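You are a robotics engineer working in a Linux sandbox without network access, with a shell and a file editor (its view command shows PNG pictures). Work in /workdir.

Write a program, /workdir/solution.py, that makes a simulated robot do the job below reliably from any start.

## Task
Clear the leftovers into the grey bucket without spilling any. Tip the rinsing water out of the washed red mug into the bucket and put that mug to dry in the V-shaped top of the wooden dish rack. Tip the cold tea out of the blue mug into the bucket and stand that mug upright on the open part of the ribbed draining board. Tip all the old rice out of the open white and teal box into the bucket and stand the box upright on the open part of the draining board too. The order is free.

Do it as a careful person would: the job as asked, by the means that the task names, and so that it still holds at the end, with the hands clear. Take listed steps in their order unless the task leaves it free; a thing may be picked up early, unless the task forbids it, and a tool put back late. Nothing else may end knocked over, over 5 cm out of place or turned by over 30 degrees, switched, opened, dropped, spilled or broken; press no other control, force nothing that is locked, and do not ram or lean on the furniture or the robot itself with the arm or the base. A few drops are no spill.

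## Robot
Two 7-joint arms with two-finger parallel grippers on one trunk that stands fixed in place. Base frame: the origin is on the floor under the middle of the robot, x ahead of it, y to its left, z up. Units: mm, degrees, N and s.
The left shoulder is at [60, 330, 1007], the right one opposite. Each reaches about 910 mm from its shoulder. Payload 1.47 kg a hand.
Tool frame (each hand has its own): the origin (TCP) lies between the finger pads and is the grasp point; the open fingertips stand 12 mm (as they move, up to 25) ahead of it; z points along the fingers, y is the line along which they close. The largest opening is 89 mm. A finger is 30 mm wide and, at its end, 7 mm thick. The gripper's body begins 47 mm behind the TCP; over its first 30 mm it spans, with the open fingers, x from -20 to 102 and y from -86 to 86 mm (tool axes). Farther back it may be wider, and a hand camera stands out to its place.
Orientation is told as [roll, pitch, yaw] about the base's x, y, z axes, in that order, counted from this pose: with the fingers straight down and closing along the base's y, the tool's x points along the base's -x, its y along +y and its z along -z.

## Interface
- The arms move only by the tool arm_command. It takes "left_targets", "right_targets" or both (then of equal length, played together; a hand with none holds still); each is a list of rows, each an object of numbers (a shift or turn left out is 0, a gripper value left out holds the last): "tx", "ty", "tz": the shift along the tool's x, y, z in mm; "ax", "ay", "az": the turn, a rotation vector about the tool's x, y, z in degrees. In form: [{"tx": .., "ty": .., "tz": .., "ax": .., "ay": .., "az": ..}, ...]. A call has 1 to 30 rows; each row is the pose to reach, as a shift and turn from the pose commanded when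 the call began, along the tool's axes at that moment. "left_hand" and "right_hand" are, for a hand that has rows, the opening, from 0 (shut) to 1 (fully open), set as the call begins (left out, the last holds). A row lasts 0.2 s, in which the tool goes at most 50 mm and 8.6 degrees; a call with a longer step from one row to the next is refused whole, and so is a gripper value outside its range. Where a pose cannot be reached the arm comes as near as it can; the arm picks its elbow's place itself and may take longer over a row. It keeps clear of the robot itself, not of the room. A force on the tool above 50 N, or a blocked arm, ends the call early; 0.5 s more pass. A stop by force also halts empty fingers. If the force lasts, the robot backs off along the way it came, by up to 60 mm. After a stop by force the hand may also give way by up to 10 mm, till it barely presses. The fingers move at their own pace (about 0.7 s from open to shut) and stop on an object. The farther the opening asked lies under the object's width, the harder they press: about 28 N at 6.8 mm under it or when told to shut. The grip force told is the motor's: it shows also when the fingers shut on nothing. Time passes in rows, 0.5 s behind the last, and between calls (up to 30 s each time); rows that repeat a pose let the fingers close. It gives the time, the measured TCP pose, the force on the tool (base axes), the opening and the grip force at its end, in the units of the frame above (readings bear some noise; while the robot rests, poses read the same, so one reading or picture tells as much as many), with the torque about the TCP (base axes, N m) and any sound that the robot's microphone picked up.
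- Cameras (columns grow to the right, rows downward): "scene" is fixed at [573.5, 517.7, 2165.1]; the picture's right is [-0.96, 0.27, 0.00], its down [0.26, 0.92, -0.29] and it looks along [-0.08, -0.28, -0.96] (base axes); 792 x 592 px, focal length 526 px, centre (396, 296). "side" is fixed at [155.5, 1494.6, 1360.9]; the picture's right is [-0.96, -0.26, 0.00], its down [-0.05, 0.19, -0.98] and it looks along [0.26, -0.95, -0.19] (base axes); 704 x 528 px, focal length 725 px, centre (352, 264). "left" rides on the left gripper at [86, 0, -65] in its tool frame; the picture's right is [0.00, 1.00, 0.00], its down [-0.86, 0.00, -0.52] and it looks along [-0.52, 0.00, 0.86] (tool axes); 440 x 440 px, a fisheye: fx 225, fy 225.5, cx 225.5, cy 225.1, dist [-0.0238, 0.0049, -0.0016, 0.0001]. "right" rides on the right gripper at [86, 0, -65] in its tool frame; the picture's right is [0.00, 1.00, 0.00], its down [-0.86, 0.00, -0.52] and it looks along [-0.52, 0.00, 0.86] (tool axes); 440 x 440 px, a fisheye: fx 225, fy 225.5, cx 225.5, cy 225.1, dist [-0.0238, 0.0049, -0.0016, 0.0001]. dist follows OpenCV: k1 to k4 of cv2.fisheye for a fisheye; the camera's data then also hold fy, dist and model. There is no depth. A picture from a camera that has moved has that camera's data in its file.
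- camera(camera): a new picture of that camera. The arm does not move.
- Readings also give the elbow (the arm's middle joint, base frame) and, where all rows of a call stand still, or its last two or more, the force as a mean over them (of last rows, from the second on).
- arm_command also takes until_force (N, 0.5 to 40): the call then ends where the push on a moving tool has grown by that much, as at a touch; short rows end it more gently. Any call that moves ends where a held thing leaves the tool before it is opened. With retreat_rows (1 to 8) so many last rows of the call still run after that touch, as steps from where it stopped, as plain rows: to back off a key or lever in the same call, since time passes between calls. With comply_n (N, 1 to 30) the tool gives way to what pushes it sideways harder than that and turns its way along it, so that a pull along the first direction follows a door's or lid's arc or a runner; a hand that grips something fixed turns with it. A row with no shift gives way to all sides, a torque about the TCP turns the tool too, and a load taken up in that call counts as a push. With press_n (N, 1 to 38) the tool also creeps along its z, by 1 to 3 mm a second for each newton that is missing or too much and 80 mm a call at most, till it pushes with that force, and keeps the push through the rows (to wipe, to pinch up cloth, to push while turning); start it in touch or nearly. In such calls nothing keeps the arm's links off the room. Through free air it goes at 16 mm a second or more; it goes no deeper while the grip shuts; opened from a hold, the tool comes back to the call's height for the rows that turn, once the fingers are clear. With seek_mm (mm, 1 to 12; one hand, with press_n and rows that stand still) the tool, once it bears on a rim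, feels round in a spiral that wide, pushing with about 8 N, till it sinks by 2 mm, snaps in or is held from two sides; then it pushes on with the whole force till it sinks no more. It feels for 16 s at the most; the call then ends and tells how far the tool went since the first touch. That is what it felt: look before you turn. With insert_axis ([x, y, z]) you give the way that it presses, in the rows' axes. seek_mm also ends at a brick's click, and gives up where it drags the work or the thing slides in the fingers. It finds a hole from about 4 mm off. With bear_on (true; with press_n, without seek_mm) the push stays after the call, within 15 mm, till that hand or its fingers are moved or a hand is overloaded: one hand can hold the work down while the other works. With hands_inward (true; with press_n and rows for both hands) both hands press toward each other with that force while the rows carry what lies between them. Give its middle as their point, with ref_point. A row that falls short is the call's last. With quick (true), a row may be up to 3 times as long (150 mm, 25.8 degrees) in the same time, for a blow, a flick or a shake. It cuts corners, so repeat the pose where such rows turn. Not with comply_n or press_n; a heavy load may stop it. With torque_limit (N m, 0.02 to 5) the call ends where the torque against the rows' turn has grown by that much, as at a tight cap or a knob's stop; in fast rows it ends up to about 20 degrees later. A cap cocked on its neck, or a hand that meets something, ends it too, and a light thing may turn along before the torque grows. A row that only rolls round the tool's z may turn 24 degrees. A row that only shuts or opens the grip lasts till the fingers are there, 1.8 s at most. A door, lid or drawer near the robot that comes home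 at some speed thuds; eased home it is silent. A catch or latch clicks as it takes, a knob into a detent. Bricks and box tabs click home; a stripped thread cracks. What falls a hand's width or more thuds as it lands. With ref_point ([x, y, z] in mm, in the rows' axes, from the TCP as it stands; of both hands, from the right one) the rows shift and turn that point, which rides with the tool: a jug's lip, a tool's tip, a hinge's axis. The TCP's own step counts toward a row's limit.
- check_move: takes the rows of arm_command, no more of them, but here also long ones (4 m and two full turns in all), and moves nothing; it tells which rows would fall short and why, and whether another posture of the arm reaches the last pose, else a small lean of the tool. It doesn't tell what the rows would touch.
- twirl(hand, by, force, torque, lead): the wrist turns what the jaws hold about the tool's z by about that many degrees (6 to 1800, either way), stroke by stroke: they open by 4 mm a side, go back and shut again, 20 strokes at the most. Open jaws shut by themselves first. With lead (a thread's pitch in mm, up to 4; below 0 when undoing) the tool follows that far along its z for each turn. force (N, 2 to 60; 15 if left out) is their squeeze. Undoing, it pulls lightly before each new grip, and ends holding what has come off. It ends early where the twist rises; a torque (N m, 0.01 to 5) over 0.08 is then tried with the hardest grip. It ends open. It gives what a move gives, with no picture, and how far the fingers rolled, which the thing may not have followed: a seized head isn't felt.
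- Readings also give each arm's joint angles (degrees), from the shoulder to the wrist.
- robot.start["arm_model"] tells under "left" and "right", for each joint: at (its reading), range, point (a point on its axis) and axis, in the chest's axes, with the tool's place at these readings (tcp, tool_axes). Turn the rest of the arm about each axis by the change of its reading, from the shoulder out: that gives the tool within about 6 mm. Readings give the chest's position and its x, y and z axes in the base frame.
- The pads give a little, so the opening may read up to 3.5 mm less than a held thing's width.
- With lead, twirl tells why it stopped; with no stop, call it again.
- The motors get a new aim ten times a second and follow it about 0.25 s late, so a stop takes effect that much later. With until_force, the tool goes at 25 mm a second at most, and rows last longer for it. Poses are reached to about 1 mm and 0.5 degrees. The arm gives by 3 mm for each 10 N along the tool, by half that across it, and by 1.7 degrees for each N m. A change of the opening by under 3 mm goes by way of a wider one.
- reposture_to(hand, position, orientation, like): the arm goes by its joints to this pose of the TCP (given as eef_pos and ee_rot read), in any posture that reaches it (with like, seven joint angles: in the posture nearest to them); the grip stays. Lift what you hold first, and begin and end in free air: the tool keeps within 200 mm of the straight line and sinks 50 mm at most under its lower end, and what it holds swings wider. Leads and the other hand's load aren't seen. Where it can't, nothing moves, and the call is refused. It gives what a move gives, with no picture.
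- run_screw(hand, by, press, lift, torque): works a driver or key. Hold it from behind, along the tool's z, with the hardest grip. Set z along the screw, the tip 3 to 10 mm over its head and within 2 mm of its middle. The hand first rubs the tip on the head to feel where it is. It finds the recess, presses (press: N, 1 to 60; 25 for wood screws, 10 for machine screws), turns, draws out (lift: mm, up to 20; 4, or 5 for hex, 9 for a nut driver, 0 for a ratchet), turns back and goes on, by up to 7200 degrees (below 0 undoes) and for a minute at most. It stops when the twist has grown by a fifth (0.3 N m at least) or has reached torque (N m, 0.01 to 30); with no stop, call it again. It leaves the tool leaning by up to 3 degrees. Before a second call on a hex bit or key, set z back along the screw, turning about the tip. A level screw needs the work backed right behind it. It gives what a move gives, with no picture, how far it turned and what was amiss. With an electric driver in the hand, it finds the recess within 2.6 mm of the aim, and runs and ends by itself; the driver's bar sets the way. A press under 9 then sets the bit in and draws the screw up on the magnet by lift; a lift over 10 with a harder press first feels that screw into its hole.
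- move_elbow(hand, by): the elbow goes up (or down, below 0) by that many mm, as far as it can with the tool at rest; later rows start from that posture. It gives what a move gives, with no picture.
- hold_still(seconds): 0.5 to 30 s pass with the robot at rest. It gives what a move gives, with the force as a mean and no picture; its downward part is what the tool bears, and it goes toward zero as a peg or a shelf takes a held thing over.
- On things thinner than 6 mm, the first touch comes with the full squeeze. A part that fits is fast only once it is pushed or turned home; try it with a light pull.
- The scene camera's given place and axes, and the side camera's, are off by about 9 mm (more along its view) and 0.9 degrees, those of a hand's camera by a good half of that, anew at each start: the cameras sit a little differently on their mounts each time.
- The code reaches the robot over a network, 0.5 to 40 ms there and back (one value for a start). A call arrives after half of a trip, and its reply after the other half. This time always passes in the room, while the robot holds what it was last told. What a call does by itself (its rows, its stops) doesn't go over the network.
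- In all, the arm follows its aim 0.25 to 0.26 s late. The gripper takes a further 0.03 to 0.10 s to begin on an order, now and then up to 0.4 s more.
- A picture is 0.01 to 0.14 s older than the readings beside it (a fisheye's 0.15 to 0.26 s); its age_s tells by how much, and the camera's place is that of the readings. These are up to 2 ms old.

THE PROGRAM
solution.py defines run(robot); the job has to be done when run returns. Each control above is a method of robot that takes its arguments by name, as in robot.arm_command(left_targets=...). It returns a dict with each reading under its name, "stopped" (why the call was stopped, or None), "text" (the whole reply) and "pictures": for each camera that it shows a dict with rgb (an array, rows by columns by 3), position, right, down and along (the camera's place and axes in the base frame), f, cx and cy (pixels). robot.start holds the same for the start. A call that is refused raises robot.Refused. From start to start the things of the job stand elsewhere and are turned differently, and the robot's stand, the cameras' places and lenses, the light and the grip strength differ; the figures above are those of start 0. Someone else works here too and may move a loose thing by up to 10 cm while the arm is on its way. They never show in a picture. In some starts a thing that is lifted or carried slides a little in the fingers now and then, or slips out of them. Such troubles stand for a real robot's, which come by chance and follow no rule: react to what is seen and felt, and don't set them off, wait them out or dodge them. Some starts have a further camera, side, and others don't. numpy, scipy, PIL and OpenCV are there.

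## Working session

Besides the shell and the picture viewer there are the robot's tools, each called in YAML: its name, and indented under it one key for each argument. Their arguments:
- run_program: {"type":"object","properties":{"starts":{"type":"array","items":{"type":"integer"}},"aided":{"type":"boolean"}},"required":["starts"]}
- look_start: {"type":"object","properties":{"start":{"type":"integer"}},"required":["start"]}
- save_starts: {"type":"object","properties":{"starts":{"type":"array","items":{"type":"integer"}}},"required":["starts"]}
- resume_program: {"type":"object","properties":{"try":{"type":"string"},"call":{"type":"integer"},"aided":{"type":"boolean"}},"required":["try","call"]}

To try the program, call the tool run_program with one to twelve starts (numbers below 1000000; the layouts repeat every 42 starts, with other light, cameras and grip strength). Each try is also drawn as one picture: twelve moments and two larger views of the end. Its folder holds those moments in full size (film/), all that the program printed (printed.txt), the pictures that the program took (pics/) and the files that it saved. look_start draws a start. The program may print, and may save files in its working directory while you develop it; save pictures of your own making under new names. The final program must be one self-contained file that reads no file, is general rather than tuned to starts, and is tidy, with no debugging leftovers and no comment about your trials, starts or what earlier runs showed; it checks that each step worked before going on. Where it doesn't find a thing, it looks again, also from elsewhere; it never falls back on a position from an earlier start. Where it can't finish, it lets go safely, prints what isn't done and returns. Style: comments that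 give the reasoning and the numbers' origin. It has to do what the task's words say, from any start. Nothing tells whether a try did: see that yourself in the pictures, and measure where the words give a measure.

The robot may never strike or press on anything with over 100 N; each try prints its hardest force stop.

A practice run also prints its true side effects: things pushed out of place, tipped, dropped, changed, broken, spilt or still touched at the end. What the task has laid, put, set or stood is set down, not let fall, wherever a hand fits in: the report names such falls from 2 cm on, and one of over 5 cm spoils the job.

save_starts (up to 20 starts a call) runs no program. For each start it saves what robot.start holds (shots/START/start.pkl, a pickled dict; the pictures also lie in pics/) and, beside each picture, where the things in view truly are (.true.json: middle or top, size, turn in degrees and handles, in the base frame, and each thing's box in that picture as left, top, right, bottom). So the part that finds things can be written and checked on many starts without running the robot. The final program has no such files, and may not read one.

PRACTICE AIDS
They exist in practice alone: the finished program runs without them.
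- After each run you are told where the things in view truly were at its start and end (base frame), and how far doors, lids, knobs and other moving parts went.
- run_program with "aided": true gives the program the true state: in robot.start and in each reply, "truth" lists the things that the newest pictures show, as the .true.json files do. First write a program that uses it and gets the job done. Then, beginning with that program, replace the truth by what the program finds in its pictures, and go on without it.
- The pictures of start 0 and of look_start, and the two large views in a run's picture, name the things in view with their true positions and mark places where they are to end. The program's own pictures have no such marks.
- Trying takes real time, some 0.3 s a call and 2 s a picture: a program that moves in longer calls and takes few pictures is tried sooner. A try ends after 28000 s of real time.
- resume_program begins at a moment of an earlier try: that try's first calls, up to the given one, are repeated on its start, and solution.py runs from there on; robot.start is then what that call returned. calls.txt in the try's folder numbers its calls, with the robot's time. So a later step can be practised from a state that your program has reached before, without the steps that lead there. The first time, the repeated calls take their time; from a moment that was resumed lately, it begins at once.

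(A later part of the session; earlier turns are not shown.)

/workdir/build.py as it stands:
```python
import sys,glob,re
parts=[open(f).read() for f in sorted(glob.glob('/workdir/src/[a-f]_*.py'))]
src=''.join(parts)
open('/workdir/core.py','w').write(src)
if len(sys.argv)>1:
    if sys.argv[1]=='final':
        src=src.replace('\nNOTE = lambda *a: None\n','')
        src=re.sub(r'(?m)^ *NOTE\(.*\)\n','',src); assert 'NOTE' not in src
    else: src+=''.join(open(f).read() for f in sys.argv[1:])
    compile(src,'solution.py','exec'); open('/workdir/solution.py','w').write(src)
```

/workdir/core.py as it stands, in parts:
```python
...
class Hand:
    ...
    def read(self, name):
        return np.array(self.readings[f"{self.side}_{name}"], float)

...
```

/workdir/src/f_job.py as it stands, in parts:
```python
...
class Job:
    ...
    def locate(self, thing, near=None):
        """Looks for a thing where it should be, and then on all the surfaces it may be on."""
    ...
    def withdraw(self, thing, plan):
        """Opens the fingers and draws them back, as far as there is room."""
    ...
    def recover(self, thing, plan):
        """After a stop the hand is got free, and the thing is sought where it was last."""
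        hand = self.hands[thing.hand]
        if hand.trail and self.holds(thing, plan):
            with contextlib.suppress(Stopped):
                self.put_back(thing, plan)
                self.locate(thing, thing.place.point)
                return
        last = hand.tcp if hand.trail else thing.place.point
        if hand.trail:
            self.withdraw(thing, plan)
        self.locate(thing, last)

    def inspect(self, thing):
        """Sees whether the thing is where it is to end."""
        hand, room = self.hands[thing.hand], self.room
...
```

run_program:
  starts: [43,51,58,61,66]
  aided: true

```text
start 43: the program ran to its end; ended at 491 s after 232 calls; force stops 0; side effects: none; picture: runs/021_start43/film.png
truly, at the start (base frame, mm): mug middle [502.0, -247.0, 952.0], turned 104.0 degrees; bucket middle [497.0, 91.0, 869.0], turned -90.0 degrees; dish rack top [571.0, -511.0, 1056.0], turned -90.0 degrees; mug middle [265.0, 417.0, 951.0], turned -164.0 degrees; draining board top [495.0, -215.0, 905.0], turned -90.0 degrees; fragrant rice box middle [484.0, 487.0, 989.0], turned 34.0 degrees; bucket handle middle [364.0, 91.0, 975.0], turned to 93.0 degrees (shut 93.0, open -93.0); tap spout middle [664.0, -60.0, 1160.0], turned to -0.0 degrees (shut 0.0, open 40.0)
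truly, at the end (base frame, mm): mug middle [550.0, -507.0, 1112.0], turned 61.0 degrees; bucket middle [497.0, 91.0, 869.0], turned -90.0 degrees; dish rack top [571.0, -511.0, 1056.0], turned -90.0 degrees; mug middle [560.0, -219.0, 952.0], turned 100.0 degrees; draining board top [495.0, -215.0, 905.0], turned -90.0 degrees; fragrant rice box middle [435.0, -204.0, 989.0], turned -75.0 degrees; teaspoon middle [400.0, 635.0, 911.0], turned 5.0 degrees; cup shelf middle [579.0, -368.0, 965.0], turned to -0.0 degrees (shut 85.0, open 0.0); dish rack wing middle [576.0, -501.0, 1040.0], turned to -0.0 degrees (shut 72.0, open 0.0); soap dispenser pump middle [540.0, 680.0, 1062.0], slid to -0.0 (shut 0.0, open 13.0); dish rack middle [571.0, -519.0, 1049.0], turned -90.0 degrees
truly, parts that move: bucket handle turns from 93 (shut) to -93 (open) degrees: 93 at the start, 93 to 93 on the way, 93 at the end; tap spout turns from 0 (shut) to 40 (open) degrees: -0 at the start, -0 to -0 on the way, -0 at the end; soap dispenser pump slides from 0 (shut) to 13 (open) mm: -0 at the start, -0 to -0 on the way, -0 at the end; pepper mill head turns from 0 (shut) to 360 (open) degrees: -0 at the start, -0 to -0 on the way, -0 at the end; tap lever turns from 0 (shut) to 30 (open) degrees: 0 at the start, 0 to 0 on the way, 0 at the end; tap heat collar turns from 0 (shut) to 70 (open) degrees: 0 at the start, 0 to 0 on the way, 0 at the end; cup shelf turns from 85 (shut) to 0 (open) degrees: -0 at the start, -0 to -0 on the way, -0 at the end; dish rack wing turns from 72 (shut) to 0 (open) degrees: -0 at the start, -0 to -0 on the way, -0 at the end
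The red mug is not where it was.
The rice box is not where it was.
The blue mug is not where it was.
Stopped with the blue mug: stopped in row 9 (left hand): the held thing left the tool; the commanded pose is now the measured one
The red mug is emptied and in its place.
The blue mug is emptied and in its place.
The rice box is emptied and in its place.

start 51: the program ran to its end; ended at 501 s after 230 calls; force stops 0; side effects: none; picture: runs/021_start51/film.png
truly, at the start (base frame, mm): mug middle [529.0, -52.0, 951.0], turned -102.0 degrees; bucket middle [497.0, 191.0, 869.0], turned -90.0 degrees; dish rack top [571.0, -411.0, 1056.0], turned -90.0 degrees; mug middle [254.0, 663.0, 951.0], turned -58.0 degrees; draining board top [495.0, -115.0, 905.0], turned -90.0 degrees; fragrant rice box middle [424.0, 544.0, 989.0], turned -134.0 degrees; bucket handle middle [365.0, 191.0, 975.0], turned to 93.0 degrees (shut 93.0, open -93.0); tap spout middle [664.0, 40.0, 1160.0], turned to -0.0 degrees (shut 0.0, open 40.0); tap lever middle [681.0, 59.0, 1010.0], turned to 0.0 degrees (shut 0.0, open 30.0)
truly, at the end (base frame, mm): mug middle [494.0, -398.0, 1110.0], turned 87.0 degrees; bucket middle [497.0, 191.0, 869.0], turned -90.0 degrees; dish rack top [571.0, -411.0, 1056.0], turned -90.0 degrees; mug middle [417.0, -83.0, 952.0], turned 179.0 degrees; draining board top [495.0, -115.0, 905.0], turned -90.0 degrees; fragrant rice box middle [562.0, -108.0, 989.0], turned 105.0 degrees; dish rack middle [571.0, -419.0, 1049.0], turned -90.0 degrees; bucket handle middle [365.0, 191.0, 975.0], turned to 93.0 degrees (shut 93.0, open -93.0); dish rack wing middle [576.0, -401.0, 1040.0], turned to -0.0 degrees (shut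 72.0, open 0.0); cup shelf middle [579.0, -268.0, 965.0], turned to -0.0 degrees (shut 85.0, open 0.0)
truly, parts that move: bucket handle turns from 93 (shut) to -93 (open) degrees: 93 at the start, 93 to 93 on the way, 93 at the end; tap spout turns from 0 (shut) to 40 (open) degrees: -0 at the start, -0 to -0 on the way, -0 at the end; tap lever turns from 0 (shut) to 30 (open) degrees: 0 at the start, 0 to 0 on the way, 0 at the end; soap dispenser pump slides from 0 (shut) to 13 (open) mm: -0 at the start, -0 to -0 on the way, -0 at the end; tap heat collar turns from 0 (shut) to 70 (open) degrees: 0 at the start, 0 to 0 on the way, 0 at the end; cup shelf turns from 85 (shut) to 0 (open) degrees: -0 at the start, -0 to -0 on the way, -0 at the end; dish rack wing turns from 72 (shut) to 0 (open) degrees: -0 at the start, -0 to -0 on the way, -0 at the end
The red mug is not where it was.
The rice box is not where it was.
The rice box has moved in the fingers.
The blue mug is not where it was.
The blue mug has moved in the fingers.
The red mug is emptied and in its place.
The blue mug is emptied and in its place.
The rice box is emptied and in its place.

start 58: the program ran to its end; ended at 457 s after 210 calls; force stops 0; side effects: none; picture: runs/021_start58/film.png
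truly, at the start (base frame, mm): mug middle [466.0, -144.0, 952.0], turned 109.0 degrees; bucket middle [497.0, 141.0, 869.0], turned -90.0 degrees; dish rack top [571.0, -445.0, 1056.0], turned -100.0 degrees; mug middle [270.0, 582.0, 951.0], turned 77.0 degrees; draining board top [495.0, -165.0, 905.0], turned -90.0 degrees; fragrant rice box middle [409.0, 563.0, 989.0], turned 104.0 degrees; bucket handle middle [364.0, 141.0, 975.0], turned to 93.0 degrees (shut 93.0, open -93.0); tap spout middle [664.0, -10.0, 1160.0], turned to -0.0 degrees (shut 0.0, open 40.0); tap lever middle [681.0, 9.0, 1010.0], turned to 0.0 degrees (shut 0.0, open 30.0)
truly, at the end (base frame, mm): mug middle [499.0, -428.0, 1111.0], turned -91.0 degrees; bucket middle [497.0, 141.0, 869.0], turned -90.0 degrees; dish rack top [571.0, -445.0, 1056.0], turned -100.0 degrees; mug middle [560.0, -146.0, 952.0], turned 116.0 degrees; draining board top [495.0, -165.0, 905.0], turned -90.0 degrees; fragrant rice box middle [457.0, -146.0, 989.0], turned -59.0 degrees; dish rack middle [570.0, -453.0, 1049.0], turned -100.0 degrees; dish rack wing middle [578.0, -436.0, 1040.0], turned to -0.0 degrees (shut 72.0, open 0.0); bucket handle middle [365.0, 141.0, 975.0], turned to 93.0 degrees (shut 93.0, open -93.0); cup shelf middle [604.0, -306.0, 965.0], turned to -0.0 degrees (shut 85.0, open 0.0); teaspoon middle [400.0, 685.0, 911.0], turned 5.0 degrees
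truly, parts that move: bucket handle turns from 93 (shut) to -93 (open) degrees: 93 at the start, 93 to 93 on the way, 93 at the end; tap spout turns from 0 (shut) to 40 (open) degrees: -0 at the start, -0 to -0 on the way, -0 at the end; tap lever turns from 0 (shut) to 30 (open) degrees: 0 at the start, 0 to 0 on the way, 0 at the end; soap dispenser pump slides from 0 (shut) to 13 (open) mm: -0 at the start, -0 to -0 on the way, -0 at the end; pepper mill head turns from 0 (shut) to 360 (open) degrees: -0 at the start, -0 to -0 on the way, -0 at the end; tap heat collar turns from 0 (shut) to 70 (open) degrees: 0 at the start, 0 to 0 on the way, 0 at the end; cup shelf turns from 85 (shut) to 0 (open) degrees: -0 at the start, -0 to -0 on the way, -0 at the end; dish rack wing turns from 72 (shut) to 0 (open) degrees: -0 at the start, -0 to -0 on the way, -0 at the end
The red mug is not where it was.
The red mug has moved in the fingers.
The blue mug is not where it was.
The rice box is not where it was.
The rice box has moved in the fingers.
The rice box has moved in the fingers.
The red mug is emptied and in its place.
The blue mug is emptied and in its place.
The rice box is emptied and in its place.

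start 61: the program ran to its end; ended at 507 s after 228 calls; force stops 0; side effects: none; picture: runs/021_start61/film.png
truly, at the start (base frame, mm): mug middle [612.0, -79.0, 952.0], turned 177.0 degrees; bucket middle [597.0, 191.0, 869.0], turned -90.0 degrees; dish rack top [671.0, -411.0, 1056.0], turned -90.0 degrees; mug middle [367.0, 590.0, 951.0], turned 54.0 degrees; draining board top [595.0, -115.0, 905.0], turned -90.0 degrees; fragrant rice box middle [523.0, 549.0, 989.0], turned -50.0 degrees; bucket handle middle [465.0, 191.0, 975.0], turned to 93.0 degrees (shut 93.0, open -93.0)
truly, at the end (base frame, mm): mug middle [627.0, -407.0, 1112.0], turned -62.0 degrees; bucket middle [597.0, 191.0, 869.0], turned -90.0 degrees; dish rack top [671.0, -411.0, 1056.0], turned -90.0 degrees; mug middle [680.0, -134.0, 952.0], turned -14.0 degrees; draining board top [595.0, -115.0, 905.0], turned -90.0 degrees; fragrant rice box middle [534.0, -95.0, 989.0], turned -90.0 degrees; bucket handle middle [465.0, 191.0, 975.0], turned to 93.0 degrees (shut 93.0, open -93.0)
truly, parts that move: bucket handle turns from 93 (shut) to -93 (open) degrees: 93 at the start, 93 to 93 on the way, 93 at the end; tap spout turns from 0 (shut) to 40 (open) degrees: -0 at the start, -0 to -0 on the way, -0 at the end; cup shelf turns from 85 (shut) to 0 (open) degrees: -0 at the start, -0 to -0 on the way, -0 at the end; dish rack wing turns from 72 (shut) to 0 (open) degrees: -0 at the start, -0 to -0 on the way, -0 at the end; tap lever turns from 0 (shut) to 30 (open) degrees: 0 at the start, 0 to 0 on the way, 0 at the end; tap heat collar turns from 0 (shut) to 70 (open) degrees: 0 at the start, 0 to 0 on the way, 0 at the end; soap dispenser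 pump slides from 0 (shut) to 13 (open) mm: -0 at the start, -0 to -0 on the way, -0 at the end; pepper mill head turns from 0 (shut) to 360 (open) degrees: -0 at the start, -0 to -0 on the way, -0 at the end
The red mug is not where it was.
The blue mug is not where it was.
The blue mug has moved in the fingers.
Stopped with the blue mug: it hangs by its rim
The rice box is not where it was.
The rice box has moved in the fingers.
The red mug is emptied and in its place.
The blue mug is emptied and in its place.
The rice box is emptied and in its place.

start 66: the program ran to its end; ended at 439 s after 195 calls; force stops 0; side effects: none; picture: runs/021_start66/film.png
truly, at the start (base frame, mm): mug middle [552.0, -186.0, 952.0], turned -155.0 degrees; bucket middle [497.0, 141.0, 869.0], turned -90.0 degrees; dish rack top [571.0, -461.0, 1056.0], turned -90.0 degrees; mug middle [255.0, 480.0, 951.0], turned -54.0 degrees; draining board top [495.0, -165.0, 905.0], turned -90.0 degrees; fragrant rice box middle [480.0, 466.0, 989.0], turned 152.0 degrees; bucket handle middle [364.0, 141.0, 975.0], turned to 93.0 degrees (shut 93.0, open -93.0); tap spout middle [664.0, -10.0, 1160.0], turned to -0.0 degrees (shut 0.0, open 40.0); tap lever middle [681.0, 9.0, 1010.0], turned to 0.0 degrees (shut 0.0, open 30.0)
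truly, at the end (base frame, mm): mug middle [495.0, -448.0, 1110.0], turned 87.0 degrees; bucket middle [497.0, 141.0, 869.0], turned -90.0 degrees; dish rack top [571.0, -461.0, 1056.0], turned -90.0 degrees; mug middle [580.0, -193.0, 952.0], turned -31.0 degrees; draining board top [495.0, -165.0, 905.0], turned -90.0 degrees; fragrant rice box middle [439.0, -150.0, 989.0], turned 74.0 degrees; dish rack wing middle [576.0, -451.0, 1040.0], turned to -0.0 degrees (shut 72.0, open 0.0); dish rack middle [571.0, -469.0, 1049.0], turned -90.0 degrees; cup shelf middle [579.0, -318.0, 965.0], turned to -0.0 degrees (shut 85.0, open 0.0); bucket handle middle [364.0, 141.0, 975.0], turned to 93.0 degrees (shut 93.0, open -93.0); teaspoon middle [400.0, 685.0, 911.0], turned 5.0 degrees
truly, parts that move: bucket handle turns from 93 (shut) to -93 (open) degrees: 93 at the start, 93 to 93 on the way, 93 at the end; tap spout turns from 0 (shut) to 40 (open) degrees: -0 at the start, -0 to -0 on the way, -0 at the end; tap lever turns from 0 (shut) to 30 (open) degrees: 0 at the start, 0 to 0 on the way, 0 at the end; soap dispenser pump slides from 0 (shut) to 13 (open) mm: -0 at the start, -0 to -0 on the way, -0 at the end; pepper mill head turns from 0 (shut) to 360 (open) degrees: -0 at the start, -0 to -0 on the way, -0 at the end; tap heat collar turns from 0 (shut) to 70 (open) degrees: 0 at the start, 0 to 0 on the way, 0 at the end; cup shelf turns from 85 (shut) to 0 (open) degrees: -0 at the start, -0 to -0 on the way, -0 at the end; dish rack wing turns from 72 (shut) to 0 (open) degrees: -0 at the start, -0 to -0 on the way, -0 at the end
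The red mug is not where it was.
The blue mug is not where it was.
The blue mug has moved in the fingers.
The rice box is not where it was.
The rice box has moved in the fingers.
The red mug is emptied and in its place.
The blue mug is emptied and in its place.
The rice box is emptied and in its place.
```

```bash
cd /workdir; python3 build.py final; python3 chk.py 021; grep -B7 -A4 "Stopped" runs/021_start43/dev.txt | cut -c1-190; echo; grep -B5 -A5 "Stopped" runs/021_start61/dev.txt | cut -c1-190; grep -h -E "weight|shake" runs/021*/dev.txt | awk '{printf "%s ",$4}'
```

```text
21_start43 min: mug 0.23 box 0.36 hold 0.41 lie 0.43 plans 7 offs 0 red [-21   3 208] t89 blue in18 t1  box in27 t1
      [stopped] 129 arm_command stopped in row 9 (left hand): the held thing left the tool; the commanded pose is now the me
21_start51 min: mug 0.24 box 0.39 hold 0.37 lie 0.42 plans 6 offs 0 red [-77  11 206] t90 blue in27 t1  box in20 t1
21_start58 min: mug 0.26 box 0.37 hold 0.40 lie 0.41 plans 6 offs 0 red [-74   2 207] t90 blue in15 t1  box in19 t1
21_start61 min: mug 0.27 box 0.42 hold 0.36 lie 0.37 plans 7 offs 0 red [-44   3 208] t88 blue in21 t1  box in22 t1
21_start66 min: mug 0.29 box 0.39 hold 0.38 lie 0.40 plans 6 offs 1 red [-76  11 206] t89 blue in18 t1  box in23 t1
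117 t229 find blue mug (284.9,425.1,-162.0) 0.32 0.84 0.84
117 t229 plan blue mug [46.  0.  4. 76. 45.] -0.29 ['take', 'unseat', 'lift', 'to_bucket', 'tip', 'right', 'to_board', 'stand']
122 t241 find blue mug (281.1,422.1,-165.0) 0.31 0.37 0.37
126 t252 stage unseat 79.1 88.9
128 t253 hold [46.5  0.   4.  76.4 42. ] 0.50 0.50 0.50
  [moved] 129 blue [ 265.  417. 1000.] -164.0 1 -> [278. 410. 951.] -149.0 0 L [285.0, 419.3, 1115.3] R [257.9, -295.0, 1219.1]
  [stopped] 129 arm_command stopped in row 9 (left hand): the held thing left the tool; the commanded pose is now the measured one
Stopped with the blue mug: stopped in row 9 (left hand): the held thing left the tool; the commanded pose is now the measured one
137 t269 find blue mug (295.9,422.7,-148.5) 0.34 0.95 0.65
137 t269 plan blue mug [ 46.   0.   4.  76. 140.] 0.12 ['take', 'unseat', 'lift', 'to_bucket', 'tip', 'right', 'to_board', 'stand']
142 t280 find blue mug (292.8,421.0,-148.5) 0.36 0.90 0.90
146 t290 stage unseat 79.2 88.9

111 t221 plan blue mug [46.  0.  4. 76.  0.] 0.31 ['take', 'unseat', 'lift', 'to_bucket', 'tip', 'right', 'to_board', 'stand']
116 t237 find blue mug (355.6,576.6,54.0) 0.36 0.37 0.37
120 t248 stage unseat 78.0 88.9
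122 t249 hold [ 46.5   0.    2.9 107.2  -4.5] 0.50 0.26 0.50
The blue mug has moved in the fingers.
Stopped with the blue mug: it hangs by its rim
124 t254 down [0.2 0.5 1.9] 78.0 88.9
129 t262 find blue mug (356.5,577.8,58.5) 0.37 0.46 0.46
129 t262 plan blue mug [46.  0.  4. 76.  0.] 0.40 ['take', 'unseat', 'lift', 'to_bucket', 'tip', 'right', 'to_board', 'stand']
132 t276 find blue mug (355.3,577.8,58.5) 0.37 0.37 0.37
136 t286 stage unseat 77.0 88.9
2.81 None 2.96 None 0.37 None 2.98 None 0.63 None 2.98 None 2.85 None 3.06 None 0.39 None 2.89 None 2.86 None 0.43 None 2.92 None 2.84 None 0.50 None 
```

```bash
cd /workdir; python3 - <<'EOF'
def sub(f,a,b,n=1):
    p='src/'+f; s=open(p).read(); assert s.count(a)==n,(f,a,s.count(a)); open(p,'w').write(s.replace(a,b))
F='f_job.py'
sub(F,'''            self.withdraw(thing, plan)
        self.locate(thing, last)
''','''            self.withdraw(thing, plan)
        self.locate(thing, last)
        if thing.to_rack and thing.emptied and thing.place is None:
            self.inspect(thing)
''')
sub(F,'''        """After a stop the hand is got free, and the thing is sought where it was last."""''',
'''        """After a stop the hand is got free, and the thing is sought where it was last. A mug
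        that stands nowhere may be lying in the V already."""''')
EOF
python3 build.py devrun.py
```

```text
(no output)
```

run_program:
  starts: [63005,299,8414,16807,29425,42029,84021,126028,168020,252018,420003,840017]

```text
start 63005: the program ran to its end; ended at 622 s after 282 calls; force stops 0; side effects: none; picture: runs/022_start63005/film.png
truly, at the start (base frame, mm): mug middle [669.0, -185.0, 953.0], turned -34.0 degrees; bucket middle [597.0, 191.0, 869.0], turned -90.0 degrees; dish rack top [671.0, -411.0, 1056.0], turned -90.0 degrees; mug middle [421.0, 535.0, 951.0], turned 99.0 degrees; draining board top [595.0, -115.0, 905.0], turned -90.0 degrees; fragrant rice box middle [548.0, 567.0, 989.0], turned -133.0 degrees; bucket handle middle [465.0, 191.0, 975.0], turned to 93.0 degrees (shut 93.0, open -93.0); dish rack middle [671.0, -419.0, 1049.0], turned -90.0 degrees; dish rack wing middle [676.0, -401.0, 1040.0], turned to -0.0 degrees (shut 72.0, open 0.0)
truly, at the end (base frame, mm): mug middle [622.0, -405.0, 1111.0], turned 83.0 degrees; bucket middle [597.0, 191.0, 869.0], turned -90.0 degrees; dish rack top [671.0, -411.0, 1056.0], turned -90.0 degrees; mug middle [681.0, -137.0, 952.0], turned -2.0 degrees; draining board top [595.0, -115.0, 905.0], turned -90.0 degrees; fragrant rice box middle [535.0, -103.0, 989.0], turned 105.0 degrees; bucket handle middle [465.0, 191.0, 975.0], turned to 93.0 degrees (shut 93.0, open -93.0)
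truly, parts that move: bucket handle turns from 93 (shut) to -93 (open) degrees: 93 at the start, 93 to 93 on the way, 93 at the end; dish rack wing turns from 72 (shut) to 0 (open) degrees: -0 at the start, -0 to -0 on the way, -0 at the end; cup shelf turns from 85 (shut) to 0 (open) degrees: -0 at the start, -0 to 0.9 on the way, 0.6 at the end; tap spout turns from 0 (shut) to 40 (open) degrees: -0 at the start, -0 to -0 on the way, -0 at the end; tap lever turns from 0 (shut) to 30 (open) degrees: 0 at the start, 0 to 0 on the way, 0 at the end; tap heat collar turns from 0 (shut) to 70 (open) degrees: 0 at the start, 0 to 0 on the way, 0 at the end; soap dispenser pump slides from 0 (shut) to 13 (open) mm: -0 at the start, -0 to -0 on the way, -0 at the end; pepper mill head turns from 0 (shut) to 360 (open) degrees: -0 at the start, -0 to -0 on the way, -0 at the end
The rice box has moved in the fingers.
Stopped with the rice box: there is no way on in this hold
The rice box has moved in the fingers.
Stopped with the rice box: there is no way on in this hold
The red mug is emptied and in its place.
The blue mug is emptied and in its place.
The rice box is emptied and in its place.

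start 299: the program ran to its end; ended at 464 s after 217 calls; force stops 0; side effects: none; picture: runs/022_start299/film.png
truly, at the start (base frame, mm): mug middle [669.0, -185.0, 953.0], turned -34.0 degrees; bucket middle [597.0, 191.0, 869.0], turned -90.0 degrees; dish rack top [671.0, -411.0, 1056.0], turned -90.0 degrees; mug middle [421.0, 535.0, 951.0], turned 99.0 degrees; draining board top [595.0, -115.0, 905.0], turned -90.0 degrees; fragrant rice box middle [548.0, 567.0, 989.0], turned -133.0 degrees; bucket handle middle [465.0, 191.0, 975.0], turned to 93.0 degrees (shut 93.0, open -93.0); tap spout middle [764.0, 40.0, 1160.0], turned to -0.0 degrees (shut 0.0, open 40.0); tap lever middle [781.0, 59.0, 1010.0], turned to 0.0 degrees (shut 0.0, open 30.0); cup shelf middle [679.0, -268.0, 965.0], turned to -0.0 degrees (shut 85.0, open 0.0); tap heat collar middle [781.0, 28.0, 975.0], turned to 0.0 degrees (shut 0.0, open 70.0)
truly, at the end (base frame, mm): mug middle [622.0, -407.0, 1111.0], turned -72.0 degrees; bucket middle [597.0, 191.0, 869.0], turned -90.0 degrees; dish rack top [671.0, -411.0, 1056.0], turned -90.0 degrees; mug middle [680.0, -128.0, 952.0], turned 13.0 degrees; draining board top [595.0, -115.0, 905.0], turned -90.0 degrees; fragrant rice box middle [553.0, -52.0, 989.0], turned 180.0 degrees; bucket handle middle [465.0, 191.0, 975.0], turned to 93.0 degrees (shut 93.0, open -93.0)
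truly, parts that move: bucket handle turns from 93 (shut) to -93 (open) degrees: 93 at the start, 93 to 93 on the way, 93 at the end; tap spout turns from 0 (shut) to 40 (open) degrees: -0 at the start, -0 to -0 on the way, -0 at the end; tap lever turns from 0 (shut) to 30 (open) degrees: 0 at the start, 0 to 0 on the way, 0 at the end; cup shelf turns from 85 (shut) to 0 (open) degrees: -0 at the start, -0 to 0.2 on the way, -0 at the end; tap heat collar turns from 0 (shut) to 70 (open) degrees: 0 at the start, 0 to 0 on the way, 0 at the end; dish rack wing turns from 72 (shut) to 0 (open) degrees: -0 at the start, -0 to -0 on the way, -0 at the end; soap dispenser pump slides from 0 (shut) to 13 (open) mm: -0 at the start, -0 to -0 on the way, -0 at the end
The red mug has moved in the fingers.
The rice box has moved in the fingers.
The red mug is emptied and in its place.
The blue mug is emptied and in its place.
The rice box is emptied and in its place.

start 8414: the program ran to its end; ended at 472 s after 218 calls; force stops 0; side effects: none; picture: runs/022_start8414/film.png
truly, at the start (base frame, mm): mug middle [505.0, -132.0, 952.0], turned -11.0 degrees; bucket middle [595.0, 143.0, 869.0], turned -82.0 degrees; dish rack top [621.0, -461.0, 1056.0], turned -90.0 degrees; mug middle [306.0, 489.0, 951.0], turned -107.0 degrees; draining board top [545.0, -165.0, 905.0], turned -90.0 degrees; fragrant rice box middle [441.0, 508.0, 989.0], turned -91.0 degrees; bucket handle middle [464.0, 125.0, 975.0], turned to 93.0 degrees (shut 93.0, open -93.0); tap spout middle [714.0, -10.0, 1160.0], turned to -0.0 degrees (shut 0.0, open 40.0)
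truly, at the end (base frame, mm): mug middle [546.0, -456.0, 1111.0], turned 65.0 degrees; bucket middle [595.0, 143.0, 869.0], turned -82.0 degrees; dish rack top [621.0, -461.0, 1056.0], turned -90.0 degrees; mug middle [599.0, -174.0, 952.0], turned 148.0 degrees; draining board top [545.0, -165.0, 905.0], turned -90.0 degrees; fragrant rice box middle [469.0, -165.0, 990.0], turned -90.0 degrees; dish rack wing middle [626.0, -451.0, 1040.0], turned to -0.0 degrees (shut 72.0, open 0.0); dish rack middle [621.0, -469.0, 1049.0], turned -90.0 degrees
truly, parts that move: bucket handle turns from 93 (shut) to -93 (open) degrees: 93 at the start, 93 to 93 on the way, 93 at the end; tap spout turns from 0 (shut) to 40 (open) degrees: -0 at the start, -0 to -0 on the way, -0 at the end; soap dispenser pump slides from 0 (shut) to 13 (open) mm: -0 at the start, -0 to -0 on the way, -0 at the end; cup shelf turns from 85 (shut) to 0 (open) degrees: -0 at the start, -0 to -0 on the way, -0 at the end; dish rack wing turns from 72 (shut) to 0 (open) degrees: -0 at the start, -0 to -0 on the way, -0 at the end; tap lever turns from 0 (shut) to 30 (open) degrees: 0 at the start, 0 to 0 on the way, 0 at the end; tap heat collar turns from 0 (shut) to 70 (open) degrees: 0 at the start, 0 to 0 on the way, 0 at the end; pepper mill head turns from 0 (shut) to 360 (open) degrees: -0 at the start, -0 to -0 on the way, -0 at the end
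Stopped with the red mug: stopped in row 6 (right hand): the held thing left the tool; the commanded pose is now the measured one
The blue mug has moved in the fingers.
The red mug is emptied and in its place.
The blue mug is emptied and in its place.
The rice box is emptied and in its place.

start 16807: the program ran to its end; ended at 456 s after 209 calls; force stops 0; side effects: none; picture: runs/022_start16807/film.png
truly, at the start (base frame, mm): mug middle [638.0, -160.0, 952.0], turned -64.0 degrees; bucket middle [568.0, 127.0, 869.0], turned -89.0 degrees; dish rack top [630.0, -407.0, 1056.0], turned -91.0 degrees; mug middle [325.0, 555.0, 951.0], turned 45.0 degrees; draining board top [545.0, -165.0, 905.0], turned -90.0 degrees; fragrant rice box middle [551.0, 496.0, 989.0], turned -53.0 degrees; bucket handle middle [435.0, 124.0, 975.0], turned to 93.0 degrees (shut 93.0, open -93.0); tap spout middle [714.0, -10.0, 1160.0], turned to -0.0 degrees (shut 0.0, open 40.0)
truly, at the end (base frame, mm): mug middle [612.0, -409.0, 1111.0], turned -91.0 degrees; bucket middle [568.0, 127.0, 869.0], turned -89.0 degrees; dish rack top [630.0, -407.0, 1056.0], turned -91.0 degrees; mug middle [601.0, -119.0, 951.0], turned 119.0 degrees; draining board top [545.0, -165.0, 905.0], turned -90.0 degrees; fragrant rice box middle [500.0, -134.0, 989.0], turned -45.0 degrees; dish rack middle [630.0, -415.0, 1049.0], turned -91.0 degrees; dish rack wing middle [635.0, -397.0, 1040.0], turned to -0.0 degrees (shut 72.0, open 0.0)
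truly, parts that move: bucket handle turns from 93 (shut) to -93 (open) degrees: 93 at the start, 93 to 93 on the way, 93 at the end; tap spout turns from 0 (shut) to 40 (open) degrees: -0 at the start, -0 to -0 on the way, -0 at the end; soap dispenser pump slides from 0 (shut) to 13 (open) mm: -0 at the start, -0 to -0 on the way, -0 at the end; cup shelf turns from 85 (shut) to 0 (open) degrees: -0 at the start, -0 to -0 on the way, -0 at the end; dish rack wing turns from 72 (shut) to 0 (open) degrees: -0 at the start, -0 to -0 on the way, -0 at the end; tap lever turns from 0 (shut) to 30 (open) degrees: 0 at the start, 0 to 0 on the way, 0 at the end; tap heat collar turns from 0 (shut) to 70 (open) degrees: 0 at the start, 0 to 0 on the way, 0 at the end; pepper mill head turns from 0 (shut) to 360 (open) degrees: -0 at the start, -0 to -0 on the way, -0 at the end
The red mug is emptied and in its place.
The blue mug is emptied and in its place.
The rice box is emptied and in its place.

start 29425: the program ran to its end; ended at 404 s after 190 calls; force stops 0; side effects: none; picture: runs/022_start29425/film.png
truly, at the start (base frame, mm): mug middle [482.0, -149.0, 951.0], turned 136.0 degrees; bucket middle [547.0, 91.0, 869.0], turned -90.0 degrees; dish rack top [566.0, -474.0, 1059.0], turned -97.0 degrees; mug middle [366.0, 428.0, 951.0], turned -166.0 degrees; draining board top [545.0, -215.0, 905.0], turned -90.0 degrees; fragrant rice box middle [561.0, 473.0, 989.0], turned -96.0 degrees; bucket handle middle [415.0, 91.0, 975.0], turned to 93.0 degrees (shut 93.0, open -93.0); tap spout middle [714.0, -60.0, 1160.0], turned to -0.0 degrees (shut 0.0, open 40.0)
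truly, at the end (base frame, mm): mug middle [519.0, -472.0, 1113.0], turned -95.0 degrees; bucket middle [547.0, 91.0, 869.0], turned -90.0 degrees; dish rack top [566.0, -474.0, 1059.0], turned -97.0 degrees; mug middle [596.0, -199.0, 952.0], turned 180.0 degrees; fragrant rice box middle [497.0, -212.0, 990.0], turned 150.0 degrees; dish rack wing middle [572.0, -464.0, 1043.0], turned to -0.0 degrees (shut 72.0, open 0.0); dish rack middle [565.0, -481.0, 1052.0], turned -97.0 degrees; cup shelf middle [590.0, -332.0, 968.0], turned to -0.0 degrees (shut 85.0, open 0.0); teaspoon middle [450.0, 635.0, 911.0], turned 5.0 degrees
truly, parts that move: bucket handle turns from 93 (shut) to -93 (open) degrees: 93 at the start, 93 to 93 on the way, 93 at the end; tap spout turns from 0 (shut) to 40 (open) degrees: -0 at the start, -0 to -0 on the way, -0 at the end; soap dispenser pump slides from 0 (shut) to 13 (open) mm: -0 at the start, -0 to -0 on the way, -0 at the end; cup shelf turns from 85 (shut) to 0 (open) degrees: -0 at the start, -0 to -0 on the way, -0 at the end; tap lever turns from 0 (shut) to 30 (open) degrees: 0 at the start, 0 to 0 on the way, 0 at the end; dish rack wing turns from 72 (shut) to 0 (open) degrees: -0 at the start, -0 to -0 on the way, -0 at the end; tap heat collar turns from 0 (shut) to 70 (open) degrees: 0 at the start, 0 to 0 on the way, 0 at the end; pepper mill head turns from 0 (shut) to 360 (open) degrees: -0 at the start, -0 to -0 on the way, -0 at the end
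Stopped with the blue mug: stopped in row 6 (left hand): the held thing left the tool; the commanded pose is now the measured one
The rice box has moved in the fingers.
The red mug is emptied and in its place.
The blue mug is emptied and in its place.
The rice box is emptied and in its place.

start 42029: the program ran to its end; ended at 439 s after 202 calls; force stops 0; side effects: none; picture: runs/022_start42029/film.png
truly, at the start (base frame, mm): mug middle [619.0, -174.0, 952.0], turned -27.0 degrees; bucket middle [547.0, 141.0, 869.0], turned -90.0 degrees; dish rack top [552.0, -438.0, 1059.0], turned -98.0 degrees; mug middle [297.0, 616.0, 951.0], turned 9.0 degrees; draining board top [545.0, -165.0, 905.0], turned -90.0 degrees; fragrant rice box middle [453.0, 504.0, 989.0], turned 74.0 degrees; tap spout middle [714.0, -10.0, 1160.0], turned to -0.0 degrees (shut 0.0, open 40.0); bucket handle middle [415.0, 141.0, 975.0], turned to 93.0 degrees (shut 93.0, open -93.0); tap lever middle [731.0, 9.0, 1010.0], turned to 0.0 degrees (shut 0.0, open 30.0); tap heat collar middle [731.0, -22.0, 975.0], turned to 0.0 degrees (shut 0.0, open 70.0); cup shelf middle [580.0, -297.0, 968.0], turned to -0.0 degrees (shut 85.0, open 0.0)
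truly, at the end (base frame, mm): mug middle [539.0, -431.0, 1115.0], turned 41.0 degrees; bucket middle [547.0, 141.0, 869.0], turned -90.0 degrees; dish rack top [552.0, -438.0, 1059.0], turned -98.0 degrees; mug middle [597.0, -166.0, 952.0], turned 164.0 degrees; draining board top [545.0, -165.0, 905.0], turned -90.0 degrees; fragrant rice box middle [513.0, -104.0, 989.0], turned 0.0 degrees; dish rack middle [551.0, -445.0, 1052.0], turned -98.0 degrees; dish rack wing middle [558.0, -428.0, 1043.0], turned to -0.0 degrees (shut 72.0, open 0.0); cup shelf middle [580.0, -297.0, 968.0], turned to -0.0 degrees (shut 85.0, open 0.0); bucket handle middle [415.0, 141.0, 975.0], turned to 93.0 degrees (shut 93.0, open -93.0)
truly, parts that move: tap spout turns from 0 (shut) to 40 (open) degrees: -0 at the start, -0 to -0 on the way, -0 at the end; bucket handle turns from 93 (shut) to -93 (open) degrees: 93 at the start, 93 to 93 on the way, 93 at the end; tap lever turns from 0 (shut) to 30 (open) degrees: 0 at the start, 0 to 0 on the way, 0 at the end; tap heat collar turns from 0 (shut) to 70 (open) degrees: 0 at the start, 0 to 0 on the way, 0 at the end; cup shelf turns from 85 (shut) to 0 (open) degrees: -0 at the start, -0 to -0 on the way, -0 at the end; soap dispenser pump slides from 0 (shut) to 13 (open) mm: -0 at the start, -0 to -0 on the way, -0 at the end; dish rack wing turns from 72 (shut) to 0 (open) degrees: -0 at the start, -0 to -0 on the way, -0 at the end; dishwasher start button slides from 0 (shut) to 2 (open) mm: -0 at the start, -0 to -0 on the way, -0 at the end
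The red mug has moved in the fingers.
The red mug is emptied and in its place.
The blue mug is emptied and in its place.
The rice box is emptied and in its place.

start 84021: the program ran to its end; ended at 387 s after 181 calls; force stops 0; side effects: none; picture: runs/022_start84021/film.png
truly, at the start (base frame, mm): mug middle [616.0, -53.0, 951.0], turned -133.0 degrees; bucket middle [547.0, 191.0, 869.0], turned -90.0 degrees; dish rack top [613.0, -377.0, 1059.0], turned -70.0 degrees; mug middle [454.0, 575.0, 951.0], turned 80.0 degrees; draining board top [545.0, -115.0, 905.0], turned -90.0 degrees; fragrant rice box middle [552.0, 524.0, 989.0], turned 76.0 degrees; bucket handle middle [415.0, 191.0, 975.0], turned to 93.0 degrees (shut 93.0, open -93.0); dish rack middle [616.0, -384.0, 1052.0], turned -70.0 degrees; dish rack wing middle [614.0, -366.0, 1043.0], turned to -0.0 degrees (shut 72.0, open 0.0); cup shelf middle [572.0, -240.0, 968.0], turned to -0.0 degrees (shut 85.0, open 0.0)
truly, at the end (base frame, mm): mug middle [545.0, -397.0, 1115.0], turned -51.0 degrees; bucket middle [547.0, 191.0, 869.0], turned -90.0 degrees; dish rack top [613.0, -377.0, 1059.0], turned -70.0 degrees; mug middle [614.0, -67.0, 951.0], turned 88.0 degrees; draining board top [545.0, -115.0, 905.0], turned -90.0 degrees; fragrant rice box middle [482.0, -101.0, 989.0], turned -75.0 degrees; bucket handle middle [415.0, 191.0, 975.0], turned to 93.0 degrees (shut 93.0, open -93.0); dish rack wing middle [614.0, -365.0, 1043.0], turned to -0.0 degrees (shut 72.0, open 0.0); cup shelf middle [572.0, -240.0, 968.0], turned to -0.0 degrees (shut 85.0, open 0.0); dish rack middle [616.0, -384.0, 1052.0], turned -70.0 degrees
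truly, parts that move: bucket handle turns from 93 (shut) to -93 (open) degrees: 93 at the start, 93 to 93 on the way, 93 at the end; dish rack wing turns from 72 (shut) to 0 (open) degrees: -0 at the start, -0 to -0 on the way, -0 at the end; cup shelf turns from 85 (shut) to 0 (open) degrees: -0 at the start, -0 to -0 on the way, -0 at the end; soap dispenser pump slides from 0 (shut) to 13 (open) mm: -0 at the start, -0 to -0 on the way, -0 at the end; tap spout turns from 0 (shut) to 40 (open) degrees: -0 at the start, -0 to -0 on the way, -0 at the end; tap lever turns from 0 (shut) to 30 (open) degrees: 0 at the start, 0 to 0 on the way, 0 at the end; tap heat collar turns from 0 (shut) to 70 (open) degrees: 0 at the start, 0 to 0 on the way, 0 at the end
The red mug is emptied and in its place.
The blue mug is emptied and in its place.
The rice box is emptied and in its place.

start 126028: the program ran to its end; ended at 384 s after 175 calls; force stops 0; side effects: none; picture: runs/022_start126028/film.png
truly, at the start (base frame, mm): mug middle [573.0, -106.0, 952.0], turned -161.0 degrees; bucket middle [497.0, 191.0, 869.0], turned -90.0 degrees; dish rack top [576.0, -385.0, 1056.0], turned -82.0 degrees; mug middle [380.0, 550.0, 951.0], turned -84.0 degrees; draining board top [495.0, -115.0, 905.0], turned -90.0 degrees; fragrant rice box middle [503.0, 518.0, 989.0], turned -180.0 degrees; bucket handle middle [365.0, 191.0, 975.0], turned to 93.0 degrees (shut 93.0, open -93.0); tap spout middle [664.0, 40.0, 1160.0], turned to -0.0 degrees (shut 0.0, open 40.0); cup shelf middle [563.0, -243.0, 965.0], turned to -0.0 degrees (shut 85.0, open 0.0); tap lever middle [681.0, 59.0, 1010.0], turned to 0.0 degrees (shut 0.0, open 30.0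)
truly, at the end (base frame, mm): mug middle [501.0, -382.0, 1109.0], turned 95.0 degrees; bucket middle [497.0, 191.0, 869.0], turned -90.0 degrees; dish rack top [576.0, -385.0, 1056.0], turned -82.0 degrees; mug middle [573.0, -100.0, 952.0], turned -64.0 degrees; draining board top [495.0, -115.0, 905.0], turned -90.0 degrees; fragrant rice box middle [451.0, -99.0, 989.0], turned 120.0 degrees; dish rack wing middle [579.0, -374.0, 1040.0], turned to -0.0 degrees (shut 72.0, open 0.0); dish rack middle [577.0, -393.0, 1049.0], turned -82.0 degrees; bucket handle middle [365.0, 191.0, 975.0], turned to 93.0 degrees (shut 93.0, open -93.0); cup shelf middle [564.0, -243.0, 965.0], turned to -0.0 degrees (shut 85.0, open 0.0)
truly, parts that move: bucket handle turns from 93 (shut) to -93 (open) degrees: 93 at the start, 93 to 93 on the way, 93 at the end; tap spout turns from 0 (shut) to 40 (open) degrees: -0 at the start, -0 to -0 on the way, -0 at the end; cup shelf turns from 85 (shut) to 0 (open) degrees: -0 at the start, -0 to -0 on the way, -0 at the end; tap lever turns from 0 (shut) to 30 (open) degrees: 0 at the start, 0 to 0 on the way, 0 at the end; soap dispenser pump slides from 0 (shut) to 13 (open) mm: -0 at the start, -0 to -0 on the way, -0 at the end; tap heat collar turns from 0 (shut) to 70 (open) degrees: 0 at the start, 0 to 0 on the way, 0 at the end; dish rack wing turns from 72 (shut) to 0 (open) degrees: -0 at the start, -0 to -0 on the way, -0 at the end; pepper mill head turns from 0 (shut) to 360 (open) degrees: -0 at the start, -0 to -0 on the way, -0 at the end
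The red mug is emptied and in its place.
The blue mug is emptied and in its place.
The rice box is emptied and in its place.

start 168020: the program ran to its end; ended at 456 s after 209 calls; force stops 0; side effects: none; picture: runs/022_start168020/film.png
truly, at the start (base frame, mm): mug middle [549.0, -190.0, 952.0], turned 11.0 degrees; bucket middle [534.0, 153.0, 869.0], turned -90.0 degrees; dish rack top [571.0, -461.0, 1056.0], turned -90.0 degrees; mug middle [262.0, 544.0, 951.0], turned 171.0 degrees; draining board top [495.0, -165.0, 905.0], turned -90.0 degrees; fragrant rice box middle [500.0, 572.0, 989.0], turned -83.0 degrees; tap spout middle [664.0, -10.0, 1160.0], turned to -0.0 degrees (shut 0.0, open 40.0); tap lever middle [681.0, 9.0, 1010.0], turned to 0.0 degrees (shut 0.0, open 30.0); bucket handle middle [401.0, 153.0, 975.0], turned to 93.0 degrees (shut 93.0, open -93.0); tap heat collar middle [681.0, -22.0, 975.0], turned to 0.0 degrees (shut 0.0, open 70.0); cup shelf middle [579.0, -318.0, 965.0], turned to -0.0 degrees (shut 85.0, open 0.0)
truly, at the end (base frame, mm): mug middle [527.0, -458.0, 1112.0], turned -79.0 degrees; bucket middle [534.0, 153.0, 869.0], turned -90.0 degrees; dish rack top [571.0, -461.0, 1056.0], turned -90.0 degrees; mug middle [556.0, -166.0, 952.0], turned 120.0 degrees; draining board top [495.0, -165.0, 905.0], turned -90.0 degrees; fragrant rice box middle [438.0, -150.0, 989.0], turned 89.0 degrees; dish rack wing middle [576.0, -451.0, 1040.0], turned to -0.0 degrees (shut 72.0, open 0.0); dish rack middle [571.0, -469.0, 1049.0], turned -90.0 degrees; cup shelf middle [579.0, -318.0, 965.0], turned to -0.0 degrees (shut 85.0, open 0.0); bucket handle middle [401.0, 153.0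, 975.0], turned to 93.0 degrees (shut 93.0, open -93.0); teaspoon middle [400.0, 685.0, 911.0], turned 5.0 degrees
truly, parts that move: tap spout turns from 0 (shut) to 40 (open) degrees: -0 at the start, -0 to -0 on the way, -0 at the end; tap lever turns from 0 (shut) to 30 (open) degrees: 0 at the start, 0 to 0 on the way, 0 at the end; bucket handle turns from 93 (shut) to -93 (open) degrees: 93 at the start, 93 to 93 on the way, 93 at the end; tap heat collar turns from 0 (shut) to 70 (open) degrees: 0 at the start, 0 to 0 on the way, 0 at the end; cup shelf turns from 85 (shut) to 0 (open) degrees: -0 at the start, -0 to -0 on the way, -0 at the end; soap dispenser pump slides from 0 (shut) to 13 (open) mm: -0 at the start, -0 to -0 on the way, -0 at the end; dish rack wing turns from 72 (shut) to 0 (open) degrees: -0 at the start, -0 to -0 on the way, -0 at the end; pepper mill head turns from 0 (shut) to 360 (open) degrees: -0 at the start, -0 to -0 on the way, -0 at the end
The red mug is emptied and in its place.
The blue mug is emptied and in its place.
The rice box is emptied and in its place.

start 252018: the program ran to its end; ended at 401 s after 177 calls; force stops 0; side effects: none; picture: runs/022_start252018/film.png
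truly, at the start (base frame, mm): mug middle [416.0, -133.0, 952.0], turned 67.0 degrees; bucket middle [497.0, 191.0, 869.0], turned -90.0 degrees; dish rack top [571.0, -411.0, 1056.0], turned -90.0 degrees; mug middle [276.0, 675.0, 951.0], turned 89.0 degrees; draining board top [495.0, -115.0, 905.0], turned -90.0 degrees; fragrant rice box middle [415.0, 645.0, 989.0], turned -17.0 degrees; bucket handle middle [365.0, 191.0, 975.0], turned to 93.0 degrees (shut 93.0, open -93.0); tap spout middle [664.0, 40.0, 1160.0], turned to -0.0 degrees (shut 0.0, open 40.0); tap lever middle [681.0, 59.0, 1010.0], turned to 0.0 degrees (shut 0.0, open 30.0)
truly, at the end (base frame, mm): mug middle [493.0, -414.0, 1109.0], turned -90.0 degrees; bucket middle [497.0, 191.0, 869.0], turned -90.0 degrees; dish rack top [571.0, -411.0, 1056.0], turned -90.0 degrees; mug middle [558.0, -119.0, 952.0], turned 103.0 degrees; draining board top [495.0, -115.0, 905.0], turned -90.0 degrees; fragrant rice box middle [433.0, -119.0, 990.0], turned -90.0 degrees; dish rack middle [571.0, -419.0, 1049.0], turned -90.0 degrees; bucket handle middle [365.0, 191.0, 975.0], turned to 93.0 degrees (shut 93.0, open -93.0); dish rack wing middle [576.0, -401.0, 1040.0], turned to -0.0 degrees (shut 72.0, open 0.0); cup shelf middle [579.0, -268.0, 965.0], turned to -0.0 degrees (shut 85.0, open 0.0)
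truly, parts that move: bucket handle turns from 93 (shut) to -93 (open) degrees: 93 at the start, 93 to 93 on the way, 93 at the end; tap spout turns from 0 (shut) to 40 (open) degrees: -0 at the start, -0 to -0 on the way, -0 at the end; tap lever turns from 0 (shut) to 30 (open) degrees: 0 at the start, 0 to 0 on the way, 0 at the end; soap dispenser pump slides from 0 (shut) to 13 (open) mm: -0 at the start, -0 to -0 on the way, -0 at the end; tap heat collar turns from 0 (shut) to 70 (open) degrees: 0 at the start, 0 to 0 on the way, 0 at the end; cup shelf turns from 85 (shut) to 0 (open) degrees: -0 at the start, -0 to -0 on the way, -0 at the end; dish rack wing turns from 72 (shut) to 0 (open) degrees: -0 at the start, -0 to -0 on the way, -0 at the end; pepper mill head turns from 0 (shut) to 360 (open) degrees: -0 at the start, -0 to -0 on the way, -0 at the end
The red mug is emptied and in its place.
The blue mug is emptied and in its place.
The rice box is emptied and in its place.

start 420003: the program ran to its end; ended at 454 s after 215 calls; force stops 0; side effects: none; picture: runs/022_start420003/film.png
truly, at the start (base frame, mm): mug middle [558.0, -230.0, 952.0], turned -65.0 degrees; bucket middle [497.0, 91.0, 869.0], turned -90.0 degrees; dish rack top [571.0, -511.0, 1056.0], turned -90.0 degrees; mug middle [500.0, 412.0, 951.0], turned -88.0 degrees; draining board top [495.0, -215.0, 905.0], turned -90.0 degrees; fragrant rice box middle [404.0, 485.0, 989.0], turned -108.0 degrees; bucket handle middle [364.0, 91.0, 975.0], turned to 93.0 degrees (shut 93.0, open -93.0); tap spout middle [664.0, -60.0, 1160.0], turned to -0.0 degrees (shut 0.0, open 40.0); small whisk middle [651.0, 432.0, 1004.0], turned -69.0 degrees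; table spoon middle [651.0, 443.0, 990.0], turned 129.0 degrees
truly, at the end (base frame, mm): mug middle [499.0, -506.0, 1111.0], turned -69.0 degrees; bucket middle [497.0, 91.0, 869.0], turned -90.0 degrees; dish rack top [571.0, -511.0, 1056.0], turned -90.0 degrees; mug middle [556.0, -216.0, 952.0], turned 136.0 degrees; draining board top [495.0, -215.0, 905.0], turned -90.0 degrees; fragrant rice box middle [438.0, -199.0, 989.0], turned 105.0 degrees; teaspoon middle [400.0, 635.0, 911.0], turned 5.0 degrees; cup shelf middle [579.0, -368.0, 965.0], turned to -0.0 degrees (shut 85.0, open 0.0); dish rack wing middle [576.0, -501.0, 1040.0], turned to -0.0 degrees (shut 72.0, open 0.0); soap dispenser pump middle [540.0, 680.0, 1062.0], slid to -0.0 (shut 0.0, open 13.0); dish rack middle [571.0, -519.0, 1049.0], turned -90.0 degrees
truly, parts that move: bucket handle turns from 93 (shut) to -93 (open) degrees: 93 at the start, 93 to 93 on the way, 93 at the end; tap spout turns from 0 (shut) to 40 (open) degrees: -0 at the start, -0 to -0 on the way, -0 at the end; soap dispenser pump slides from 0 (shut) to 13 (open) mm: -0 at the start, -0 to -0 on the way, -0 at the end; pepper mill head turns from 0 (shut) to 360 (open) degrees: -0 at the start, -0 to -0 on the way, -0 at the end; tap lever turns from 0 (shut) to 30 (open) degrees: 0 at the start, 0 to 0 on the way, 0 at the end; tap heat collar turns from 0 (shut) to 70 (open) degrees: 0 at the start, 0 to 0 on the way, 0 at the end; cup shelf turns from 85 (shut) to 0 (open) degrees: -0 at the start, -0 to -0 on the way, -0 at the end; dish rack wing turns from 72 (shut) to 0 (open) degrees: -0 at the start, -0 to -0 on the way, -0 at the end
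The red mug is emptied and in its place.
The blue mug is emptied and in its place.
The rice box is emptied and in its place.

start 840017: the program ran to its end; ended at 630 s after 304 calls; force stops 0; side effects: spilled 59 ml or g; spilled 59 ml, and the words allow no drop; something was spilt; picture: runs/022_start840017/film.png
truly, at the start (base frame, mm): mug middle [622.0, -86.0, 952.0], turned -89.0 degrees; bucket middle [547.0, 191.0, 869.0], turned -90.0 degrees; dish rack top [621.0, -411.0, 1056.0], turned -90.0 degrees; mug middle [349.0, 589.0, 951.0], turned 118.0 degrees; draining board top [545.0, -115.0, 905.0], turned -90.0 degrees; fragrant rice box middle [571.0, 655.0, 989.0], turned -82.0 degrees; tap spout middle [714.0, 41.0, 1160.0], turned to -0.0 degrees (shut 0.0, open 40.0); bucket handle middle [414.0, 191.0, 975.0], turned to 93.0 degrees (shut 93.0, open -93.0); tap lever middle [731.0, 59.0, 1010.0], turned to 0.0 degrees (shut 0.0, open 30.0); tap heat collar middle [731.0, 28.0, 975.0], turned to 0.0 degrees (shut 0.0, open 70.0); cup shelf middle [629.0, -268.0, 965.0], turned to -0.0 degrees (shut 85.0, open 0.0); dish rack wing middle [626.0, -401.0, 1040.0], turned to -0.0 degrees (shut 72.0, open 0.0)
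truly, at the end (base frame, mm): mug middle [584.0, -171.0, 936.0], turned -145.0 degrees; bucket middle [547.0, 191.0, 869.0], turned -90.0 degrees; dish rack top [621.0, -411.0, 1056.0], turned -90.0 degrees; mug middle [488.0, -126.0, 952.0], turned 136.0 degrees; draining board top [545.0, -115.0, 905.0], turned -90.0 degrees; fragrant rice box middle [595.0, -56.0, 989.0], turned -179.0 degrees; bucket handle middle [414.0, 191.0, 975.0], turned to 93.0 degrees (shut 93.0, open -93.0); dish rack middle [621.0, -419.0, 1049.0], turned -90.0 degrees; dish rack wing middle [626.0, -401.0, 1040.0], turned to -0.0 degrees (shut 72.0, open 0.0)
truly, parts that move: tap spout turns from 0 (shut) to 40 (open) degrees: -0 at the start, -0 to -0 on the way, -0 at the end; bucket handle turns from 93 (shut) to -93 (open) degrees: 93 at the start, 93 to 93 on the way, 93 at the end; tap lever turns from 0 (shut) to 30 (open) degrees: 0 at the start, 0 to 0 on the way, 0 at the end; tap heat collar turns from 0 (shut) to 70 (open) degrees: 0 at the start, 0 to 0 on the way, 0 at the end; cup shelf turns from 85 (shut) to 0 (open) degrees: -0 at the start, -0 to -0 on the way, -0 at the end; dish rack wing turns from 72 (shut) to 0 (open) degrees: -0 at the start, -0 to -0 on the way, -0 at the end; soap dispenser pump slides from 0 (shut) to 13 (open) mm: -0 at the start, -0 to -0 on the way, -0 at the end; pepper mill head turns from 0 (shut) to 360 (open) degrees: -0 at the start, -0 to -0 on the way, -0 at the end
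The red mug has moved in the fingers.
Stopped with the red mug: it hangs by its rim
Stopped with the red mug: stopped in row 9 (right hand): the held thing left the tool; the commanded pose is now the measured one
The red mug is not where it was.
The red mug is not where it was.
The red mug is not where it was.
The red mug is not where it was.
The red mug is not where it was.
The red mug is not where it was.
The blue mug has moved in the fingers.
The rice box has moved in the fingers.
The red mug is not emptied.
The blue mug is emptied and in its place.
The rice box is emptied and in its place.
```

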